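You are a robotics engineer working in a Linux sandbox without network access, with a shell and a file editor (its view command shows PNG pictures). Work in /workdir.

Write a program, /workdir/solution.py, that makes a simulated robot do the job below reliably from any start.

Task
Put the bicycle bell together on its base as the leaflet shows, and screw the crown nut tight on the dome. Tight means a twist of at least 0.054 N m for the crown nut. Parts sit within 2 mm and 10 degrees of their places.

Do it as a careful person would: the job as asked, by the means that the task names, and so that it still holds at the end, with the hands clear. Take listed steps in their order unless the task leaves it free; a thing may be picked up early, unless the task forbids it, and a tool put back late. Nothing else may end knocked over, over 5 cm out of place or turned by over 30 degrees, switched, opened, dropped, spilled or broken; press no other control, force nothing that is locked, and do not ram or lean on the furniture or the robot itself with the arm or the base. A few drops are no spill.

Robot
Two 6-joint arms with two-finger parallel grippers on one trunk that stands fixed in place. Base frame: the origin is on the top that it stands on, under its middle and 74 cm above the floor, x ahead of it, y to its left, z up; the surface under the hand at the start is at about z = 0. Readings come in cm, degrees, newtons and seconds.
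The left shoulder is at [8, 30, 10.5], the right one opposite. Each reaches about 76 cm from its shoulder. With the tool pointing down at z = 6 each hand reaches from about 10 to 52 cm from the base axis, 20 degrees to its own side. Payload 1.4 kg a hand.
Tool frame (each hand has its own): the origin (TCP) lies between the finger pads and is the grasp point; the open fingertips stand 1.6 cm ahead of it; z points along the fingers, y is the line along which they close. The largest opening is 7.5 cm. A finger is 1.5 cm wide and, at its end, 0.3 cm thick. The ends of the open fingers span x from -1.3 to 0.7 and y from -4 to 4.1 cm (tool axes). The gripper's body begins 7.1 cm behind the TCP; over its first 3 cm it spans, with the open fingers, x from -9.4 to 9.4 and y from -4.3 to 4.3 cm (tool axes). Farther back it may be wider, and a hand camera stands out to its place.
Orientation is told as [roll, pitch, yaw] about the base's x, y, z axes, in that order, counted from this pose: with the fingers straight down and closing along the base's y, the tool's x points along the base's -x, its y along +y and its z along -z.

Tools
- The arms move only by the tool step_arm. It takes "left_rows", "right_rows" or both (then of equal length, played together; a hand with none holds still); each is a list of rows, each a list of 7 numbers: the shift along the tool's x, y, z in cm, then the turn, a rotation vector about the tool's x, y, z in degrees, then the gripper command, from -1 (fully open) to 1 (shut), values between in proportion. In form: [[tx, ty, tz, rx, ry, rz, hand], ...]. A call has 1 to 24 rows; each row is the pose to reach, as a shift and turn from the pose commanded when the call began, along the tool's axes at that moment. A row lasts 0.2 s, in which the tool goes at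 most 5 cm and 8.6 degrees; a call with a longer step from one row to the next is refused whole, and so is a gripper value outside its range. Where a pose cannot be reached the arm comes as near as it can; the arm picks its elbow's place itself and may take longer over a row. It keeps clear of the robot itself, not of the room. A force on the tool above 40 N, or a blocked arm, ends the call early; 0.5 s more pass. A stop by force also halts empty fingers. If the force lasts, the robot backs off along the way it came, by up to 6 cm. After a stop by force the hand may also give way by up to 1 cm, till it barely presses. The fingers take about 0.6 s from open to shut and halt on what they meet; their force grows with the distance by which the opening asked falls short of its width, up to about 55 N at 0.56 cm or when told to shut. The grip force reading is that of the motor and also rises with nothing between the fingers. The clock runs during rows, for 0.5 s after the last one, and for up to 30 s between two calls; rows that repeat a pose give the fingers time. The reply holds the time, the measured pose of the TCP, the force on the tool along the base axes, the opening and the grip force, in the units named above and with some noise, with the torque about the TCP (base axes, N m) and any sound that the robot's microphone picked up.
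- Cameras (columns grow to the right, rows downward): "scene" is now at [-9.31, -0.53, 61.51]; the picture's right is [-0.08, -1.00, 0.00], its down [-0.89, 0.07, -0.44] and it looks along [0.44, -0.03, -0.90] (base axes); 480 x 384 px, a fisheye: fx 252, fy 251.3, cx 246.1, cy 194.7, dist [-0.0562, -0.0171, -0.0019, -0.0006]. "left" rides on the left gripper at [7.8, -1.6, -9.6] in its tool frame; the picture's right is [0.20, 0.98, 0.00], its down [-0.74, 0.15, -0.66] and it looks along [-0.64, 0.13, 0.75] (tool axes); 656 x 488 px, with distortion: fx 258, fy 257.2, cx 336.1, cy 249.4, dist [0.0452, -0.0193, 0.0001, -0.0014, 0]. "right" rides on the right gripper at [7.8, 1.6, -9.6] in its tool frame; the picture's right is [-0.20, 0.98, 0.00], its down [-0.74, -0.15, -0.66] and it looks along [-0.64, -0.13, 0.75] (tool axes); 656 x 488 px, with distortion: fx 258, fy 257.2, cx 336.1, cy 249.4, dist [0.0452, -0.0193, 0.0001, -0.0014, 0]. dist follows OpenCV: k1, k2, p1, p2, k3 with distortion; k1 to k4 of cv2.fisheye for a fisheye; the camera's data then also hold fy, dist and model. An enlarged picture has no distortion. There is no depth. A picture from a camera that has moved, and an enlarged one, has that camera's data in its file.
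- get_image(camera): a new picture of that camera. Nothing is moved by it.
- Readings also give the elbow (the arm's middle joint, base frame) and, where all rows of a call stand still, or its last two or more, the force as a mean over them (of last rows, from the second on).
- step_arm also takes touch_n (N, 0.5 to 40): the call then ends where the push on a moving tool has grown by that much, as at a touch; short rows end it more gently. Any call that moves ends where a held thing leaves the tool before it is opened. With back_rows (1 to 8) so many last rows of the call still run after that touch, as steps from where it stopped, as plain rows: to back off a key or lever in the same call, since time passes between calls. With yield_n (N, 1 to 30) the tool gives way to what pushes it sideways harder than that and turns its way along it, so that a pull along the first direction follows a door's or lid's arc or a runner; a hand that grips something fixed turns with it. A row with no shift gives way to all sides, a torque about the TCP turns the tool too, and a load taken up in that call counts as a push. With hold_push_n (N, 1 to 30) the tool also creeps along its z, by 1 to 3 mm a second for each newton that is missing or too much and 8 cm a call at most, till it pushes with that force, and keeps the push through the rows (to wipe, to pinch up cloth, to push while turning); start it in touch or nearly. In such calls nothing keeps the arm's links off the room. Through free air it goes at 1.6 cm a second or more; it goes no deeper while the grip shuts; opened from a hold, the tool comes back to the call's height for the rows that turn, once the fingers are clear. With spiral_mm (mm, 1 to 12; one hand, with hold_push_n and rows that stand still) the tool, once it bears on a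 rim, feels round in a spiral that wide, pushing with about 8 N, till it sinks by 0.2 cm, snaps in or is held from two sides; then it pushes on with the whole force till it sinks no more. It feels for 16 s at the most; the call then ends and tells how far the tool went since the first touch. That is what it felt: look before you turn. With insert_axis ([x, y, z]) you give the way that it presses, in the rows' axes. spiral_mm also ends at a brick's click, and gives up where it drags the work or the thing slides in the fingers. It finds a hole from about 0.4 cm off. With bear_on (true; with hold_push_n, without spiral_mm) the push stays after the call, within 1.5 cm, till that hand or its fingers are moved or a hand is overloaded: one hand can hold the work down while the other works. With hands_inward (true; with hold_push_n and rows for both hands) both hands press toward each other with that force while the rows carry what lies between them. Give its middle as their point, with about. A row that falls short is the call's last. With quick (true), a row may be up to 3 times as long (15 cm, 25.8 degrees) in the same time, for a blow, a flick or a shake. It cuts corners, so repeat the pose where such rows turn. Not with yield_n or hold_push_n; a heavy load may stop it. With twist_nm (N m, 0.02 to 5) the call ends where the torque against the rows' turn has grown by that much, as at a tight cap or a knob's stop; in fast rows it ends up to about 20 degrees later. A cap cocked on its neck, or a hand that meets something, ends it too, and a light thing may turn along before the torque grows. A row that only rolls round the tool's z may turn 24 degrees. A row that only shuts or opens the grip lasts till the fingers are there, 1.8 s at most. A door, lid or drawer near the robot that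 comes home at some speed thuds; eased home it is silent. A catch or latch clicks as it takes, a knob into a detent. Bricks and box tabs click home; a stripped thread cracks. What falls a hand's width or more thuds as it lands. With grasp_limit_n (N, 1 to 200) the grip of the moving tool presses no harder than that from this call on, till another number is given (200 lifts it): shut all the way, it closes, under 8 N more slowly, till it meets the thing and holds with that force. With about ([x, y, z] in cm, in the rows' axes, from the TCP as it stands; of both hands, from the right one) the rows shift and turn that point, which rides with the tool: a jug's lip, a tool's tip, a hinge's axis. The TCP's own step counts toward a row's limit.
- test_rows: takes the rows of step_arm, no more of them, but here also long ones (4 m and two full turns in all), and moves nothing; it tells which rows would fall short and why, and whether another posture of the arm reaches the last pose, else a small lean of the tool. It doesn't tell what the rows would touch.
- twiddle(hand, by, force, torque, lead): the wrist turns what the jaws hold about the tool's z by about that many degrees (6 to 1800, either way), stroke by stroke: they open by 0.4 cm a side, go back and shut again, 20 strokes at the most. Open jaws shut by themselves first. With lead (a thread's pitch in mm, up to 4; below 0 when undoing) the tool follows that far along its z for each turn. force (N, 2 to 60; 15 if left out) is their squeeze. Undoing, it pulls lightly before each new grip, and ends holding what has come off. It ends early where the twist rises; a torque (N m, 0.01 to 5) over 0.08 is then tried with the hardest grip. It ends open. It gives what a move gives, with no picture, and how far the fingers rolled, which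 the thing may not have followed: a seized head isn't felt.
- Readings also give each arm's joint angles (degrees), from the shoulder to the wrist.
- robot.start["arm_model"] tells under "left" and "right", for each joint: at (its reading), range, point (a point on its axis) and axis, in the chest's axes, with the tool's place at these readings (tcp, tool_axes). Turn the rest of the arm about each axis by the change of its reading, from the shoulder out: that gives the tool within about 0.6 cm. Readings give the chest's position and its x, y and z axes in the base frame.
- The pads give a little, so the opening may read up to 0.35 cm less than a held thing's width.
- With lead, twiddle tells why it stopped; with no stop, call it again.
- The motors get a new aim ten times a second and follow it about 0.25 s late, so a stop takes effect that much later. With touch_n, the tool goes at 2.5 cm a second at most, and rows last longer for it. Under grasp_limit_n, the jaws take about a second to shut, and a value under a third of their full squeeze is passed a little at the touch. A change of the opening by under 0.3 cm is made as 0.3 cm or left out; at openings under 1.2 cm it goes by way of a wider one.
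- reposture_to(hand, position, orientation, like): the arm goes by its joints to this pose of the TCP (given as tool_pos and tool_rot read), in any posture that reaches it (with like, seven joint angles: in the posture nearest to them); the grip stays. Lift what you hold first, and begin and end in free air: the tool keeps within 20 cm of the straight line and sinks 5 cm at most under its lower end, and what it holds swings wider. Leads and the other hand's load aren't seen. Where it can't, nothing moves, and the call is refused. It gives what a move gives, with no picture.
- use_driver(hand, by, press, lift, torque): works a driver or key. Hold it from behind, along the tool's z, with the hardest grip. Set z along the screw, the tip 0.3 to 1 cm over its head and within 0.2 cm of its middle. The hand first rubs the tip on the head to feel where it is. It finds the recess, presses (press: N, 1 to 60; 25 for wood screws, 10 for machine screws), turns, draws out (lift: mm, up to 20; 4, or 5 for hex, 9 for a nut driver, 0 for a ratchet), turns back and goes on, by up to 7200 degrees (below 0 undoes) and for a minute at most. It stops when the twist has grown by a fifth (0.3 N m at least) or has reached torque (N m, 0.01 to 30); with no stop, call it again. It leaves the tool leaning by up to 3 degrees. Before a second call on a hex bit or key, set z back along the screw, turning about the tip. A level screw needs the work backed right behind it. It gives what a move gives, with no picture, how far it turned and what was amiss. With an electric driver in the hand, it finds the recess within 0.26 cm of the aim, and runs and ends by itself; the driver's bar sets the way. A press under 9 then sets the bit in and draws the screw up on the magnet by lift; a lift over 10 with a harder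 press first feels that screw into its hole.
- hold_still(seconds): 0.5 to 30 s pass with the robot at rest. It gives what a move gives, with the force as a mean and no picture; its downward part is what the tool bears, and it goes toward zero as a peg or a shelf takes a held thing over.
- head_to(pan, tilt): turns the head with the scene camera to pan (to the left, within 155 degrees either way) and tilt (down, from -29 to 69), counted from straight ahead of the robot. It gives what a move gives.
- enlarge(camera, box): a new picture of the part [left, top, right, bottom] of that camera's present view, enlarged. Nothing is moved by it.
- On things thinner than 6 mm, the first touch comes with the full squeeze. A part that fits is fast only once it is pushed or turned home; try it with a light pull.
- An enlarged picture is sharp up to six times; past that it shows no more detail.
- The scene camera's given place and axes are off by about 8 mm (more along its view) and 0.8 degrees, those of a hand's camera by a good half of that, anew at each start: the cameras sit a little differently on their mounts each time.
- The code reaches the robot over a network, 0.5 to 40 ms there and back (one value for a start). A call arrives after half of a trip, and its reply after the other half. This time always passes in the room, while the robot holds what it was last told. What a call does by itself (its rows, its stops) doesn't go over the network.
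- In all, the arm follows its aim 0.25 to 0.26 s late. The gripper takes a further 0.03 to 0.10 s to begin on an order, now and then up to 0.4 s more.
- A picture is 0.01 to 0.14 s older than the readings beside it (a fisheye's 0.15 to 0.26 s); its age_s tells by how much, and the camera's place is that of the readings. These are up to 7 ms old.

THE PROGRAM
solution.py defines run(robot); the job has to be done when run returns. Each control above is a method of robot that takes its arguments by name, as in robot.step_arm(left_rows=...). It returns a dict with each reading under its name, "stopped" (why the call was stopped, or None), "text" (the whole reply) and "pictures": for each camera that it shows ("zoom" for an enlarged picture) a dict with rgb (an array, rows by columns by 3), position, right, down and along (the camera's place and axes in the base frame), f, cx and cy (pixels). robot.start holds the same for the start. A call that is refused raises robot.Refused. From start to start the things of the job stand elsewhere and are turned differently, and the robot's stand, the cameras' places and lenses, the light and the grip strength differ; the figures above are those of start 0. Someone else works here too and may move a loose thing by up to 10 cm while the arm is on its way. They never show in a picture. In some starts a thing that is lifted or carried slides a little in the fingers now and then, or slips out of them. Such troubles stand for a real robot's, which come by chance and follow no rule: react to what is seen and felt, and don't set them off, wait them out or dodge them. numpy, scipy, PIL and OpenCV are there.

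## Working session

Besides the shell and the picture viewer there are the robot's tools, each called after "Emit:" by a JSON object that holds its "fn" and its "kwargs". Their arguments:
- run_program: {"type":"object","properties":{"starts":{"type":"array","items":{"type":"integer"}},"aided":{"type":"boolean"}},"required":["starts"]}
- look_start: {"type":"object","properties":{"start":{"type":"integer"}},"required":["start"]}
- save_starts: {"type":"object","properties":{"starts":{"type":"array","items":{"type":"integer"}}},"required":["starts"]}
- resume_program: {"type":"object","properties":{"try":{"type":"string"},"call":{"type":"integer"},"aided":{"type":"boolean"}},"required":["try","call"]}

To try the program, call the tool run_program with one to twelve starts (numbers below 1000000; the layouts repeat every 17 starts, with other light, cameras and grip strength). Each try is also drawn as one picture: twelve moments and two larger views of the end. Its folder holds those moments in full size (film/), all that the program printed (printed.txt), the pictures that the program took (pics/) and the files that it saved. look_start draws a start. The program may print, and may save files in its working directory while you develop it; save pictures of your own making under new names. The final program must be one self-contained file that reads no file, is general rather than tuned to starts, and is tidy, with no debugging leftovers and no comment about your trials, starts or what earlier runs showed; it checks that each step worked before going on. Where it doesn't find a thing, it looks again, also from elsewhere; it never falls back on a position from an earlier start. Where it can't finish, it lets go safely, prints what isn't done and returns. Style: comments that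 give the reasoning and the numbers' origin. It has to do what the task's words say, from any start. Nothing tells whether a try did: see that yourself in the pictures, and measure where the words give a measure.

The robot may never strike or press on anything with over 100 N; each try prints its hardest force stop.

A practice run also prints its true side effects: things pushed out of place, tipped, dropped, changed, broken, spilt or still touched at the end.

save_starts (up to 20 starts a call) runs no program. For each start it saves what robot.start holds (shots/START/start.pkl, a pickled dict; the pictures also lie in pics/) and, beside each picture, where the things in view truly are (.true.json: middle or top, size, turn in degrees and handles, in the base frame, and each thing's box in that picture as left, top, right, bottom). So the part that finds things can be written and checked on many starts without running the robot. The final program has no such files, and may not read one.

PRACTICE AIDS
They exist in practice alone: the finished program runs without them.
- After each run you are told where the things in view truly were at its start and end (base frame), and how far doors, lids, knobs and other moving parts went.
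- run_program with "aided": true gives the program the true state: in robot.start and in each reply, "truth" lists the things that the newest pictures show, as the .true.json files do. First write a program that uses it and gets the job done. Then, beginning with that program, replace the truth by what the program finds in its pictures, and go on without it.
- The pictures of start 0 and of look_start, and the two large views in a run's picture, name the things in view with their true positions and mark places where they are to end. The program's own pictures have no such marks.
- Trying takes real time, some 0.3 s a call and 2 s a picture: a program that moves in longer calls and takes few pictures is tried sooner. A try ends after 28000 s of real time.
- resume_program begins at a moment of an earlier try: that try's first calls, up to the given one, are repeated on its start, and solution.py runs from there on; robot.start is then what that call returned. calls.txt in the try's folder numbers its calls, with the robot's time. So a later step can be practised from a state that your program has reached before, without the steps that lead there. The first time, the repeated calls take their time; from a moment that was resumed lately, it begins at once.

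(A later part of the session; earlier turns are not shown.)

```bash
        for pan, tilt in ((0, 55), (20, 50), (-20, 50), (0, 45)):
            try:
                self.head.turn(pan, tilt)
                self.find_kit()
                break
            except Trouble as trouble:
                print(f"With the head at {pan}, {tilt}: {trouble}.")
        else:
            raise Trouble("the kit isn't to be seen")
        for arm in self.arms:
            self.park(arm)
        self.review()
        for arm in self.arms:
            # Dark fingers show badly against a shadow, but well against the board.
            for T in (None, hand_pose(self.bell[:3, 3] * (1, 1, 0) + (-6, arm.outward * 12, 17))):
                if T is not None:
                    self.travel(arm, within_reach(arm, T))
                if self.find_fingers(arm):
                    break
            else:
                raise Trouble(f"the {arm.side} camera doesn't find its fingers")
            arm.opening = 7.5
            self.calibrate(arm)

    def check_base(self):
        """Follows the base if it has been moved."""
        picture, screens = self.head.look(self.bell[:3, 3] - 3 * UP, 10), self.screens(self.bell[:3, 3])
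        fit = search([picture], BASE, [self.bell], flat(1.0), (1, 1, 0.01, 0.01, 0.01, 3), screens, tries=1)[0]
        note("check base", "", fit, self.bell)
        T = fit.T if fit.support > 0.45 else self.find_base()[0]
        if norm(T[:2, 3] - self.bell[:2, 3]) > 0.5 or abs(yaw_of(T) - yaw_of(self.bell)) > 2.5:
            self.set_bell(level(*T[:2, 3], -TABLE_TOP, yaw_of(T)))
            for arm in self.arms:
                arm.doubt(0.5, 1.5)
                self.calibrate(arm)

    # ---- the parts

    def tiles(self, columns):
        """Pictures from the head, each of some 20 cm of the table within the hands' reach."""
        pictures = (self.head.look((x, self.bell[1, 3] + y, 0), 10) for x in (10, 26, 44) for y in columns)
        return [picture for picture in pictures if picture is not None]

    def candidates(self, part, pictures, screens, most=6):
        """Grounded fits of the part at the clearest patches of its colour; the likeliest comes first."""
        spots = [(clearness, picture, pixel) for picture in pictures
                 for clearness, pixel in patches(picture, part.colour, part.girth, screens) if picture.inside(pixel, 12)]
        points, fits = [], []
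        for _, picture, pixel in sorted(spots, key=lambda spot: -spot[0]):
            point = picture.ground(pixel, self.room.floor(picture.ground(pixel, 0.5)) + 0.5) - 0.5 * UP
            # The robot's own feet are no parts, and nothing can be taken from behind the leaflet.
            taken = min(norm(point[:2]) - 6.5, *(norm((point - arm.chain.points[0])[:2]) - 12 for arm in self.arms))
            if taken < 0 or apply(inv(self.leaflet), point)[0] > 2 or any(norm(point - other) < 1 for other in points):
                continue
            points.append(point)
            fit, eye = identify(picture, part, point, 0.3 * part.size + 0.3, screens)[0], picture.camera[:3, 3]
            # From 1 cm nearer, so that a part on a peg isn't taken to lie behind the peg.
            fit.T = self.room.grounded(part, shifted(fit.T, unit(eye - point)), eye)
            fit.picture = picture
            fits.append(fit)
            if len(fits) == most:
                break
        return sorted(fits, key=lambda fit: -fit.score)

    def review(self):
        """With both hands drawn back, checks that things are where they were, and looks for those that aren't."""
        for arm in self.arms:
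            self.park(arm)
        self.check_base()
        tiles, arms = self.tiles((-21, 0, 21)), self.arm_screens()
        # The spring is the least plain, so it comes last, when the others are known.
        for part in sorted(self.parts, key=lambda part: part.colour is BLACK):
            if part in self.fitted:
                continue
            screens, least = self.all_screens(part) + arms, 0.3
            if part in self.places:
                T = self.places[part]
                if self.in_cup(T[:3, 3]) or in_sight(self.head.camera, apply(T, part.dots[::9]), screens).mean() < 0.6:
                    continue
                tile = min(tiles, key=lambda tile: norm(tile.pixels(T[:3, 3]) - (tile.width / 2, tile.height / 2)))
                fit = search([tile], part.solid, [T], flat(1.0), (0.6, 0.6, 0.3, 2, 2, 3), screens, tries=2)[0]
                least = max(least, judge([tile], part, fit, screens).score + 0.1)
                note("still", part.name, round(fit.score, 2))
                if fit.score > 0.45:
                    continue
            for fit in self.candidates(part, tiles, screens)[:1]:
                note("scan", f"{part.name} {fit.score:.2f}", fit, self.bell, [fit.picture], part.solid, screens)
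                if fit.score > least:
                    self.set_place(part, fit.T)

    def look_at(self, part, point, radius):
        """Brings the hand that sees the place best to look at it; gives that hand."""
        targets = point + at_height(np.r_[circle(radius, n=10), circle(radius / 2, n=6)], 0.3)
        screens, shunned = self.all_screens(part), self.looks[part][-4:]
        offsets = [(1.5, 0, depth) for depth in (7, 11, 15) if depth > 1.5 * radius]
        options = [(*option, arm) for arm in self.arms for option in self.viewpoints(arm, targets, offsets, screens, shunned)]
        if options:
            self.park(self.other(max(options, key=lambda option: option[0])[3]))
        arm, ray = self.go_and_look(options)
        self.looks[part].append(ray)
        try:
            self.sight(arm, -1.0, 7.0)
        except Trouble:
            pass  # It isn't always in view; the arm's pose is then known a little less well.
        return arm

    def inspect(self, part, point, radius):
        """A close look for the part within `radius` of a point on the floor. Gives its pose, or None."""
        try:
            arm = self.look_at(part, point, part.size / 2 + radius / 3)
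        except NoWay:
            return None
        picture = arm.look(point + 0.5 * UP, 0.6 * part.size + radius)
        screens = self.screens(point, part) + BASE.at(self.bell)
        fits = identify(picture, part, point, radius, screens)
        fits = [polish(picture, part, fit, screens, self.room) for fit in fits[:3] if fit.score > 0.5 * fits[0].score]
        fit = max(fits, key=lambda fit: fit.score, default=Fit(self.bell))
        note("inspect", f"{part.name} {fit.score:.2f} t{tilt_of(fit.T):.0f}", fit, level(*point), [picture], part.solid, screens)
        if fit.score < 0.45:
            return None
        if not self.in_cup(point):
            return self.room.grounded(part, fit.T, picture.camera[:3, 3])
        # In the cup it may lie on anything, so the other hand's camera has to tell its height.
        self.stand_by(self.other(arm), apply(fit.T, part.dots[::9]), arm.tool, part)
        fit = self.watch(arm, part, fit.T, 1.0, 8.0)
        return fit.T if fit.support > 0.5 else None

    def leads(self, part):
        """Places where the part may be, with their radius: the likeliest first, then further and further afield."""
        def under(T):
            middle = apply(T, part.middle)
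            return np.r_[middle[:2], apply(T, part.dots)[:, 2].min()], 1.5

        if part in self.places:
            T = self.places[part]
            yield under(T)
            self.forget(part)
        for arm in self.arms:
            self.park(arm)
        screens = self.all_screens(part) + self.arm_screens()
        fits = self.candidates(part, self.tiles((-42, -21, 0, 21, 42)), screens, 10)
        yield from (under(fit.T) for fit in fits[:2] if fit.score > 0.3)
        # The head doesn't see well into the cup, nor behind the base.
        yield from [(apply(self.bell, 0.5 * UP), 2.8)] * 2
        yield from ((apply(self.bell, (7, y, BOARD_TOP)), 4.0) for y in (3, -3))
        yield from (under(fit.T) for fit in fits[:5] if 0.1 < fit.score <= 0.3)
        yield from ((apply(self.bell, (x, 0, PLINTH[2])), 4.0) for x in (-2.5, 2.5))
        for x, y in product((4, -10, -22), (12, -12, 28, -28)):
            point = self.bell[:3, 3] * (1, 1, 0) + (x, y, 0)
            try:
                arm = self.look_at(part, point, 8.0)
            except NoWay:
                continue
            fits = self.candidates(part, [arm.look(point, 11)], self.all_screens(part))
            yield from (under(fit.T) for fit in fits[:2] if fit.score > 0.3)

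    def locate(self, part):
        for point, radius in self.leads(part):
            T = self.inspect(part, point, radius)
            if T is not None and radius > 2 and not self.in_cup(point):
                T = self.inspect(part, np.r_[apply(T, part.middle)[:2], point[2]], 1.5)
            if T is not None:
                self.set_place(part, T)
                return T
        raise Lost(f"the {part.name} isn't to be found")

    # ---- seeing a part at the base with both hands' cameras

    def stand_by(self, arm, targets, tool, part):
        """Brings a hand to where its camera sees the targets from the side, while the other hand has that pose."""
        worker = self.other(arm)
        screens = self.screens(self.bell[:3, 3], part) + BASE.at(self.bell) + fingers(worker.width).at(tool)
        # The working hand may roll, so all that its body can sweep is kept clear.
        sweep_radius = norm(BODY_HIGH[:2])
        body = apply(tool, lathe([(sweep_radius, BODY_LOW[2]), (sweep_radius, BODY_HIGH[2])]).dots(2.0))
        keep_off = np.r_[body, body + 4 * UP, worker.solid().dots(2.0)]
        shunned = [targets.mean(0) - (tool @ worker.mount)[:3, 3]]
        options = self.viewpoints(arm, targets, [(-19, 0, 13), (-23, 0, 15)], screens, shunned, keep_off)
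        self.go_and_look([(*option, arm) for option in options])

    def both_sights(self, arm, part, T):
        height = np.clip(apply(inv(self.bell) @ T, part.middle)[2], 0.5, 2.2)
        # With the dome on, only the plinth and the bar show where the base is.
        span = 3.6 if self.parts.index(part) < 7 else 5.1
        return [self.sight(hand, height, span) for hand in (arm, self.other(arm))]

    def watch(self, arm, part, T, radius, lean=0.0, pictures=None):
        """Fits a part at the base that lies within `radius` and about `lean` degrees of pose T."""
        self.set_place(part, T)
        pictures = pictures or self.both_sights(arm, part, T)
        screens = self.screens(T[:3, 3], part) + BASE.at(self.bell)
        turns = [np.zeros(3)] + [axis * angle for axis in np.r_[np.eye(3), -np.eye(3)]
                                 for angle in np.arange(lean, 0, -7.0)]
        guesses = [swung(T, apply(T, part.middle), turn @ arm.tool[:3, :3].T) for turn in turns]
        fit = search(pictures, part.solid, guesses, np.eye(3) * radius, (0.2, 0.2, 0.2, 2, 2, 2), screens,
                     tries=min(len(turns) + 2, 8))[0]
        fit.T, fit.pictures = part.like(fit.T, T), pictures
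        note("watch", part.name, fit, T, pictures, part.solid, screens)
        return fit
E
cat > src/60_job.py <<'E'


# ----------------------------------------------------------------------------------------------
# The job.
# ----------------------------------------------------------------------------------------------

class Job(Workplace):
    def __init__(self, robot):
        super().__init__(robot)
        self.hold = None  # the part that is in a hand

    def seat_of(self, part):
        """Where the part belongs, given how those before it lie."""
        lever, spring, gear, link, rotor, ring, other_ring, dome, nut = self.parts
        if part is spring:
            hook = apply(inv(self.bell) @ self.places[lever], np.r_[LEVER_HOOK, 0])[:2]
            return self.bell @ level(*(hook + SPRING_PIN) / 2, 0.255, bearing(SPRING_PIN - hook))
        if part in (ring, other_ring):
            yaw = 90 + wrap(yaw_of(inv(self.bell) @ self.places[rotor]) - 90, 180)
            return self.bell @ level(0, 0, ROTOR_DECK, yaw) @ level(RING_PIN if part is ring else -RING_PIN, 0, 0)
        return self.bell @ {lever: level(*LEVER_PIN, 0), gear: level(*GEAR_PIN, 0),
                            link: level(*(LEVER_PIN + GEAR_PIN) / 2, 0.6, bearing(GEAR_PIN - LEVER_PIN)),
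                            rotor: level(0, 0, 0, 90), dome: level(0, 0, DOME_SEAT), nut: level(0, 0, NUT_SEAT)}[part]

    def misses(self, part, T):
        """From each of the part's holes to where it belongs."""
        return apply(part.like(self.seat_of(part), T), part.holes) - apply(T, part.holes)

    def seated(self, part, T):
        """The task allows 2 mm and 10 degrees; a little is kept in hand for the errors of measuring."""
        seat = part.like(self.seat_of(part), T)
        return norm(apply(T, part.dots) - apply(seat, part.dots), axis=1).max() < 0.17 and norm(offset(seat, T)[3:]) < 7

    def engaged(self, part, T):
        """Whether the pins are in the part's holes."""
        miss = self.misses(part, T)
        return norm(miss[:, :2], axis=1).max() < 0.15 and -miss[:, 2].min() < part.rise - 0.07 and tilt_of(T) < 12

    # ---- taking and leaving

    def examine(self, arm, part, T, radius, height):
        """The part's pose, within `radius` of T, in the picture of the hand that is about to take it; or None."""
        middle = apply(T, part.middle)
        if self.in_cup(middle):
            fit = self.watch(arm, part, T, min(radius, 0.3))
            return fit.T if fit.support > 0.45 else None
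        picture = arm.look(middle, 0.6 * part.size + radius)
        screens = self.screens(middle, part) + BASE.at(self.bell)
        give = 0.1 if norm(lean_of(part, T)) < 3 else 2.0
        guesses = [swung(T, middle, UP * yaw) for yaw in ((0, -4, 4) if radius > 1 else (0,))]
        fit = search([picture], part.solid, guesses, flat(radius), (radius, radius, 0.15, give, give, 3), screens)[0]
        note("part", part.name, fit, T, [picture], part.solid, screens)
        # Its size in the picture and the height at which it lies tell its distance about equally well.
        middle = apply(fit.T, part.middle)
        ray = middle - picture.camera[:3, 3]
        return part.like(shifted(fit.T, 0.5 * ray * (height - middle[2]) / ray[2]), T) if fit.support > 0.45 else None

    def reach_for(self, hold, T, height):
        """Brings the open fingers around the part, from that height, looking after each step. Gives the part's pose."""
        arm, part, level_seen = hold.arm, hold.part, apply(T, hold.part.middle)[2]
        for step in range(9):
            tool = shifted(T @ inv(hold.held), height * UP)
            arm.move(tool, opening=min(7.5, hold.width + TAKE_PLAY + min(height, 1.0)))
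            arm.settle(tool, TIP * UP, 0.04 + 0.1 * height)
            seen = self.examine(arm, part, T, 0.6, level_seen)
            if seen is None:
                raise Trouble(f"the {part.name} isn't where it was seen")
            T = seen
            self.set_place(part, T)
            miss = apply(T, part.middle) - apply(arm.tool @ hold.held, part.middle)
            if height == 0 and norm(miss) < 0.09 + 0.02 * step:
                return T
            if norm(miss[:2]) < 0.2:
                height = 0.0
        raise Trouble(f"the fingers don't get around the {part.name}")

    def take(self, hold):
        arm, part, T = hold.arm, hold.part, hold.start
        self.park(self.other(arm))
        arm.opening = min(7.5, hold.width + 2.5)
        self.travel(arm, within_reach(arm, shifted(T @ inv(hold.held), 3 * UP)))
        if self.in_cup(T[:3, 3]):
            self.stand_by(self.other(arm), apply(T, part.dots[::9]), T @ inv(hold.held), part)
        T = self.examine(arm, part, T, 1.5, apply(T, part.middle)[2])
        if T is None:
            raise Trouble(f"the {part.name} isn't where it was seen")
        T = self.reach_for(hold, T, 1.0)
        planned, hold.held = hold.held, inv(arm.tool) @ T
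        # The fingers bring the part to their middle as they shut.
        hold.held[1, 3] += (apply(planned, part.middle) - apply(hold.held, part.middle))[1]
        arm.grasp(20)
        note("grasped", arm.width, hold.width, offset(planned, inv(arm.tool) @ T))
        if not hold.firm:
            raise Trouble(f"the fingers missed the {part.name}")
        self.hold = hold

    def withdraw(self, arm):
        """Lifts the hand straight up: by 1.5 cm, and near the base until what it holds is above the post."""
        low = apply(arm.tool, TIP * UP)
        if self.hold and self.hold.arm is arm:
            low[2] = min(low[2], apply(self.hold.place, self.hold.part.dots)[:, 2].min())
        rise = max(1.5, self.bell[2, 3] + POST_TOP + 0.6 - low[2] if self.in_cup(low) else 0.0)
        if not arm.follow([within_reach(arm, shifted(arm.tool, h * UP)) for h in np.linspace(0, rise, 4)[1:]], pace=0.8):
            raise Trouble(f"the {arm.side} hand was stopped as it rose")

    def let_go(self):
        hold, self.hold = self.hold, None
        self.set_place(hold.part, hold.place)
        hold.arm.open_to(hold.width + RELEASE_PLAY)
        self.withdraw(hold.arm)

    def picks(self, part, T):
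        return Picks(self.room, self.arms, part, T)

    def way_in(self, picks):
        """The best hold with which the part goes straight from where it lies to its seat, or None."""
        part = picks.part
        # The nut has to be held along its axis, to be turned by the wrist.
        usable = part.grips[:, 2, 2] < -0.999 if part is self.parts[-1] else True
        return picks.for_goal(shifted(self.seat_of(part), part.drop * UP), part.rise - part.drop + 0.3, usable)

    def lay_down(self):
        """Lays the held part on a free spot, if possible so that it can go in from there."""
        hold = self.hold
        arm, part = hold.arm, hold.part
        self.park(self.other(arm))
        tools = put_downs(self.room, hold)
        if not tools:
            raise Trouble(f"there is no place to lay the {part.name} down")
        handy = (tool for tool in tools[:12] if tilt_of(tool @ hold.held) < 26
                 and self.way_in(self.picks(part, swung(tool @ hold.held, tool[:3, 3], lean_of(part, tool @ hold.held)))))
        tool = next(handy, tools[0])
        note("lay down", part.name, tool[:3, 3], tilt_of(tool @ hold.held))
        self.travel(arm, within_reach(arm, shifted(tool, 1.5 * UP)), hold)
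        arm.move(tool, pace=0.5)
        self.let_go()

    # ---- putting a part in

    def check_hold(self, radius=0.2, lean=0.0):
        """Measures anew how the part sits in the fingers; tells how far its holes are from where they belong."""
        hold = self.hold
        arm, part = hold.arm, hold.part
        if not hold.firm:
            raise Trouble(f"the {part.name} has slipped out")
        fit = self.watch(arm, part, hold.place, radius, lean)
        if fit.support < 0.62:
            # It may have slid in the fingers.
            wider = self.watch(arm, part, hold.place, 1.0, 28.0, fit.pictures)
            fit = wider if wider.support > fit.support + 0.05 else fit
        if fit.support < 0.42:
            raise Trouble(f"the {part.name} isn't in the fingers as it was")
        note("   at", self.misses(part, fit.T).mean(0), tilt_of(fit.T), "in hand", offset(hold.place, fit.T), "lag", arm.reading[:3, 3] - arm.aim[:3, 3], arm.force, arm.width)
        hold.held = inv(arm.tool) @ fit.T
        return self.misses(part, fit.T)

    def best_seat(self):
        """Of the seat's like poses the one that suits the part as it is now held, and how near to it the hand gets."""
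        hold = self.hold
        arm, part = hold.arm, hold.part
        seats = part.like(self.seat_of(part), hold.place) @ part.spins
        turns = np.array([norm(offset(hold.place, seat)[3:]) for seat in seats])
        # Let go with the pins 0.2 cm into its holes, it still slides home.
        for slack, drop in product((0.03, 0.15), np.arange(part.drop, max(part.rise - 0.2, part.drop + 0.01), 0.12)):
            merits = rate_tools(self.room, arm, part, shifted(seats, drop * UP) @ inv(hold.held), np.full(len(seats), hold.width),
                                RELEASE_PLAY, part.rise - drop + 0.3, MOST_LEAN + 10, slack) - 0.05 * turns
            if merits.max() > -np.inf:
                note("best seat", slack, drop, turns[merits.argmax()])
                return seats[merits.argmax()], drop
        raise Trouble(f"the {part.name} can't go in as it is held")

    def line_up(self, seat, miss):
        """Brings the part's holes to just above the pins; it comes down only while it is on course."""
        hold = self.hold
        arm, part = hold.arm, hold.part
        ready = part.rise + 0.12
        for step in range(10):
            height, aside = -miss[:, 2].mean(), norm(miss[:, :2], axis=1).max()
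            if height < ready + 0.2 and aside < 0.04 + 0.006 * step and tilt_of(hold.place) < 2.0:
                break
            height = max(ready, height - (1.8 if aside < 0.3 else 0.0))
            tool = shifted(seat, height * UP) @ inv(hold.held)
            if norm(offset(arm.tool, tool) / (1, 1, 1, 8, 8, 8)) > 0.6:
                arm.move(shifted(tool, 0.1 * UP))
            arm.settle(tool, apply(hold.held, part.holes.mean(0)), 0.025 + 0.1 * (height - ready))
            miss = self.check_hold()
        return miss

    def lower(self, seat, miss, height):
        """Lowers the part to that height above its seat, rubbing it round if it sticks. Tells how far off it ends."""
        hold = self.hold
        for radius in (0, 0, 0.1, 0.17):
            turn = rotvec(hold.part.like(seat, hold.place) @ inv(hold.place))
            hold.arm.nudge(miss.mean(0) + height * UP, turn * (norm(turn) > 1.2), apply(hold.place, hold.part.holes.mean(0)), pace=0.3)
            if radius:
                aim = hold.arm.aim
                hold.arm.play([shifted(aim, np.r_[step, 0]) for step in circle(radius, n=9, span=(0, 360))] + [aim] * 2)
            miss = self.check_hold()
            if -miss[:, 2].min() < height + 0.1:
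                break
        return miss

    def insert(self):
        hold = self.hold
        arm, part = hold.arm, hold.part
        if not self.engaged(part, hold.place):
            self.withdraw(arm)
            over = shifted(hold.goal, (self.bell[2, 3] + POST_TOP + 0.6 - hold.goal[2, 3]) * UP)
            self.travel(arm, within_reach(arm, over @ inv(hold.held)), hold)
            self.stand_by(self.other(arm), apply(shifted(hold.goal, part.rise * UP), part.dots[::9]), hold.goal @ inv(hold.held), part)
        miss = self.check_hold(0.4, 3.0)
        for _ in range(4):
            if self.engaged(part, hold.place):
                break
            seat, drop = self.best_seat()
            miss = self.lower(seat, self.line_up(seat, miss), max(drop, part.rise - 0.3))
        if not self.engaged(part, hold.place) and not (part is self.parts[-1] and -miss[0, 2] < part.rise + 0.03):
            raise Trouble(f"the {part.name} doesn't go on")
        seat, drop = self.best_seat()
        while part is not self.parts[-1]:
            height = max(drop, -miss[:, 2].mean() - 0.6)
            miss = self.lower(seat, miss, min(height, -miss[:, 2].mean()))
            if height == drop or -miss[:, 2].min() > height + 0.1:
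                break

    def confirm(self, arm, part):
        """Checks that the part sits as it should, and that those before it still do."""
        seat = part.like(self.seat_of(part), self.places[part])
        fit = self.watch(arm, part, seat, 0.35, 4.0)
        if fit.support < 0.6:
            wider = self.watch(arm, part, seat, 1.0, 21.0, fit.pictures)
            fit = wider if wider.support > fit.support + 0.05 else fit
        self.set_place(part, fit.T)
        note("FINAL", part.name, offset(seat, fit.T), fit.support)
        if fit.support < 0.45 or not self.seated(part, fit.T):
            raise Trouble(f"the {part.name} doesn't sit in its place")
        self.fitted.append(part)
        if part in self.parts[-2:]:
            return  # The dome hides the others.
        for earlier in self.fitted[:-1]:
            T = self.places[earlier]
            check = self.watch(arm, earlier, T, 0.15, 5.0, fit.pictures)
            if check.support > 0.65 and check.count > 150:
                self.set_place(earlier, check.T)
                note("EARLIER", earlier.name, offset(earlier.like(self.seat_of(earlier), check.T), check.T), check.support)
                if not self.seated(earlier, check.T):
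                    self.fitted.remove(earlier)

    # ---- the nut

    def twist(self, arm):
        """The torque against a turn that tightens. Single readings scatter by 0.02 N m, hence the mean."""
        twists = []
        for _ in range(5):
            arm.read(self.robot.hold_still(seconds=0.5))
            twists.append(arm.twist)
        return np.mean(twists)

    def run_down(self, hold):
        """Spins the nut down its thread of 0.7 mm pitch, two turns at a time, until it bears on the dome."""
        arm, nut = hold.arm, hold.part
        grip, T, idle = pose((0, 0, TIP - 0.2), FINGERS_DOWN), hold.place, 0
        self.hold = None  # From the first stroke on it sits on the post, and the fingers end open.
        while idle < 3:
            reply = self.robot.twiddle(hand=arm.side, by=720, force=25, torque=0.08, lead=0.7)
            arm.read(reply)
            arm.aim, arm.opening = arm.reading, arm.width
            before = -self.misses(nut, T)[0, 2]
            fit = self.watch(arm, nut, shifted(nut.like(self.seat_of(nut), T), max(before - 0.1, 0) * UP), 0.3, 4.0)
            T, height = fit.T, -self.misses(nut, fit.T)[0, 2]
            note("twiddled", reply["text"][reply["text"].find("fingers rolled"):].replace("\n", "; "), "height", height, arm.angles[5], arm.width)
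            if fit.support < 0.5 or not self.engaged(nut, T):
                raise Trouble("the nut doesn't take the thread")
            hold.held = pose((0.06, 0, TIP - 0.2), FINGERS_DOWN)
            T = self.reach_for(hold, nut.like(shifted(self.seat_of(nut), height * UP), arm.tool @ hold.held), 0.0)
            if height < 0.06 and reply["stopped"]:
                return T
            idle = idle + 1 if height > before - 0.03 else 0
        if height > 0.1:
            raise Trouble("the nut doesn't go further down")
        return T

    def tighten(self, hold, T):
        """Turns the nut by small steps until the wrist feels clearly more than the 0.054 N m that are asked for."""
        arm, nut, roll = hold.arm, hold.part, pose(turn=6 * UP)
        for force in (38, 38, 55, 55):
            # The wrist needs 70 degrees of room to roll on. Its own friction is felt with the fingers still open.
            back = max(6.0, arm.angles[5] + 75 - arm.chain.limits[5, 1])
            arm.glide(arm.aim @ pose(turn=-back * UP))
            T = self.reach_for(hold, nut.like(T, arm.tool @ hold.held), 0.0)
            arm.glide(arm.aim @ roll)
            friction = self.twist(arm)
            arm.grasp(force)
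            if not hold.firm:
                raise Trouble("the fingers missed the nut")
            for _ in range(10):
                arm.glide(arm.aim @ roll, pace=1.0)
                twist = self.twist(arm) - friction
                note("twist", force, twist, friction, arm.angles[5])
                if twist > 0.072:
                    break
            arm.open_to(hold.width + TAKE_PLAY)
            if twist > 0.072:
                return twist
        raise Trouble("the nut doesn't come tight")

    # ---- all of it

    def fit(self, part):
        """One attempt to bring the part to its seat, or at least to where it can go in from."""
        self.review()
        T = self.locate(part)
        if self.seated(part, T) and part is not self.parts[-1]:
            self.fitted.append(part)
            return
        picks = self.picks(part, T)
        hold = self.way_in(picks) or picks.for_turning()
        if hold is None:
            raise Trouble(f"no hand can take the {part.name} as it lies")
        note("PLAN", part.name, hold)
        self.take(hold)
        if hold.goal is None:
            self.withdraw(hold.arm)
            self.lay_down()
            return
        self.insert()
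        if part is self.parts[-1]:
            twist = self.tighten(hold, self.run_down(hold))
            print(f"The crown nut is tight: the wrist felt {twist:.2f} N m.")
            self.withdraw(hold.arm)
        else:
            self.let_go()
        self.confirm(hold.arm, part)

    def recover(self):
        """Frees the hands after a mishap: a part that is still held is laid down, and the hands rise."""
        hold = self.hold
        if hold and not hold.firm:
            self.hold = None
            self.forget(hold.part)
        elif hold and self.engaged(hold.part, hold.place):
            self.let_go()
        elif hold:
            self.withdraw(hold.arm)
            self.lay_down()
        for arm in self.arms:
            arm.aim = arm.reading
            if arm.tool[2, 3] < self.bell[2, 3] + POST_TOP + 2.5:
                arm.open_to(arm.width + RELEASE_PLAY if arm.opening == 0 else arm.opening)
                self.withdraw(arm)

    def assemble(self):
        attempts = dict.fromkeys(self.parts, 0)
        while len(self.fitted) < len(self.parts):
            part = next(part for part in self.parts if part not in self.fitted)
            attempts[part] += 1
            if attempts[part] > 9:
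                raise Trouble(f"the {part.name} can't be put in")
            try:
                self.fit(part)
            except Trouble as trouble:
                print(f"At the {part.name}: {trouble}.")
                note("TROUBLE", part.name, trouble)
                if isinstance(trouble, Lost):
                    attempts[part] += 4  # A search of the whole table is made twice at the most.
                for _ in range(3):
                    try:
                        self.recover()
                        break
                    except Trouble as further:
                        print(f"Then: {further}.")

    def finish(self):
        """Leaves the hands empty and clear of the bell, as far as they get."""
        for step in (self.recover, *(partial(self.park, arm) for arm in self.arms)):
            try:
                step()
            except Trouble as trouble:
                print(f"At the end: {trouble}.")


def run(robot):
    job = Job(robot)
    try:
        job.survey()
        job.assemble()
    except Trouble as trouble:
        missing = ", ".join(part.name for part in job.parts if part not in job.fitted)
        print(f"Not done, as {trouble}. Not in place: {missing}.")
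    else:
        print("The bell is put together.")
    if job.leaflet is not None:
        job.finish()
E
python3 - <<'E'
def sub(f,a,b):
    s=open(f).read(); assert s.count(a)>=1,(f,a); open(f,'w').write(s.replace(a,b))
sub('/workdir/src/10_geom.py','from itertools import product','from functools import partial\nfrom itertools import product')
sub('/workdir/src/40_arm.py','''    """A step didn't work out."""
''','''    """A step didn't work out."""


class NoWay(Trouble):
    """A hand can't get somewhere, and hasn't tried."""


class Lost(Trouble):
    """A part is nowhere to be seen."""
''')
sub('/workdir/src/40_arm.py','''raise Trouble(f"the {self.side} hand can't reach''','''raise NoWay(f"the {self.side} hand can't reach''')
sub('/workdir/src/55_plan.py','raise Trouble(','raise NoWay(')
sub('/workdir/src/30_vision.py','''        self.T, self.support, self.count, self.covariance, self.score = T, support, count, covariance, 0.0
''','''        self.T, self.support, self.count, self.covariance, self.score = T, support, count, covariance, 0.0
        self.pictures = None
''')
sub('/workdir/src/58_place.py','            fit.picture = picture\n','            fit.pictures = [picture]\n')
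sub('/workdir/src/58_place.py','[fit.picture]','fit.pictures')
sub('/workdir/src/60_job.py','grip, T, idle = pose((0, 0, TIP - 0.2), FINGERS_DOWN), hold.place, 0','T, idle = hold.place, 0')
E
dev/build.sh; cat runs/019_start102/calls.txt | head -12; python3 -c "
import pickle;d=pickle.load(open('shots/0/start.pkl','rb'));print({k:type(v).__name__ for k,v in d.items()});print({k:(v if k!='rgb' else v.shape) for k,v in d['pictures']['left'].items()});print({k:(v if k!='rgb' else v.shape) for k,v in d['pictures']['scene'].items()})"
```

```text
2134 solution.py
1 1.5 s head_to
2 1.5 s get_image
3 1.5 s enlarge
4 1.6 s enlarge
5 1.6 s enlarge
6 1.6 s enlarge
7 1.6 s enlarge
8 1.6 s enlarge
9 1.6 s enlarge
10 1.7 s enlarge
11 1.7 s enlarge
12 1.7 s enlarge
{'stopped': 'NoneType', 'text': 'str', 'time_s': 'float', 'left_tool_pos': 'list', 'left_tool_rot': 'list', 'left_ft_force': 'list', 'left_ft_torque': 'list', 'left_gripper_width': 'float', 'left_grasp_force': 'float', 'left_joint angles': 'list', 'left_elbow': 'list', 'right_tool_pos': 'list', 'right_tool_rot': 'list', 'right_ft_force': 'list', 'right_ft_torque': 'list', 'right_gripper_width': 'float', 'right_grasp_force': 'float', 'right_joint angles': 'list', 'right_elbow': 'list', 'chest position': 'list', 'chest axes': 'list', 'head pan, tilt': 'list', 'pictures': 'dict', 'arm_model': 'dict'}
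{'position': array([31.95, 28.29, 22.79]), 'right': array([-0.2044,  0.9789, -0.0039]), 'down': array([0.7373, 0.1566, 0.6572]), 'along': array([ 0.644 ,  0.1315, -0.7537]), 'f': 258.0, 'cx': 336.1, 'cy': 249.4, 'fy': 257.2, 'dist': array([ 0.0452, -0.0193,  0.0001, -0.0014,  0.    ]), 'model': 'radial', 'age_s': 0.029, 'rgb': (488, 656, 3)}
{'position': array([-9.31, -0.53, 61.51]), 'right': array([-0.0783, -0.9969,  0.    ]), 'down': array([-0.893 ,  0.0701, -0.4445]), 'along': array([ 0.4432, -0.0348, -0.8958]), 'f': 252.0, 'cx': 246.1, 'cy': 194.7, 'fy': 251.3, 'dist': array([-0.0562, -0.0171, -0.0019, -0.0006]), 'model': 'fisheye', 'age_s': 0.241, 'rgb': (384, 480, 3)}
```

```bash
cd /workdir; sed -i 's/hold.held = pose((0.06, 0, TIP - 0.2), FINGERS_DOWN)/hold.held = pose((0.06, 0, TIP + 0.25), FINGERS_DOWN)/' src/60_job.py; which gcc cc g++ clang tcc; python3 -c "import numba" 2>&1; python3 -c "import OpenGL" 2>&1; python3 --version; pip list 2>/dev/null | head -40
```

```text
Traceback (most recent call last):
  File "<string>", line 1, in <module>
    import numba
ModuleNotFoundError: No module named 'numba'
Python 3.13.15which: no gcc in (/usr/local/sbin:/usr/local/bin:/usr/sbin:/usr/bin:/sbin:/bin)
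which: no cc in (/usr/local/sbin:/usr/local/bin:/usr/sbin:/usr/bin:/sbin:/bin)
which: no g++ in (/usr/local/sbin:/usr/local/bin:/usr/sbin:/usr/bin:/sbin:/bin)
which: no clang in (/usr/local/sbin:/usr/local/bin:/usr/sbin:/usr/bin:/sbin:/bin)
which: no tcc in (/usr/local/sbin:/usr/local/bin:/usr/sbin:/usr/bin:/sbin:/bin)
```

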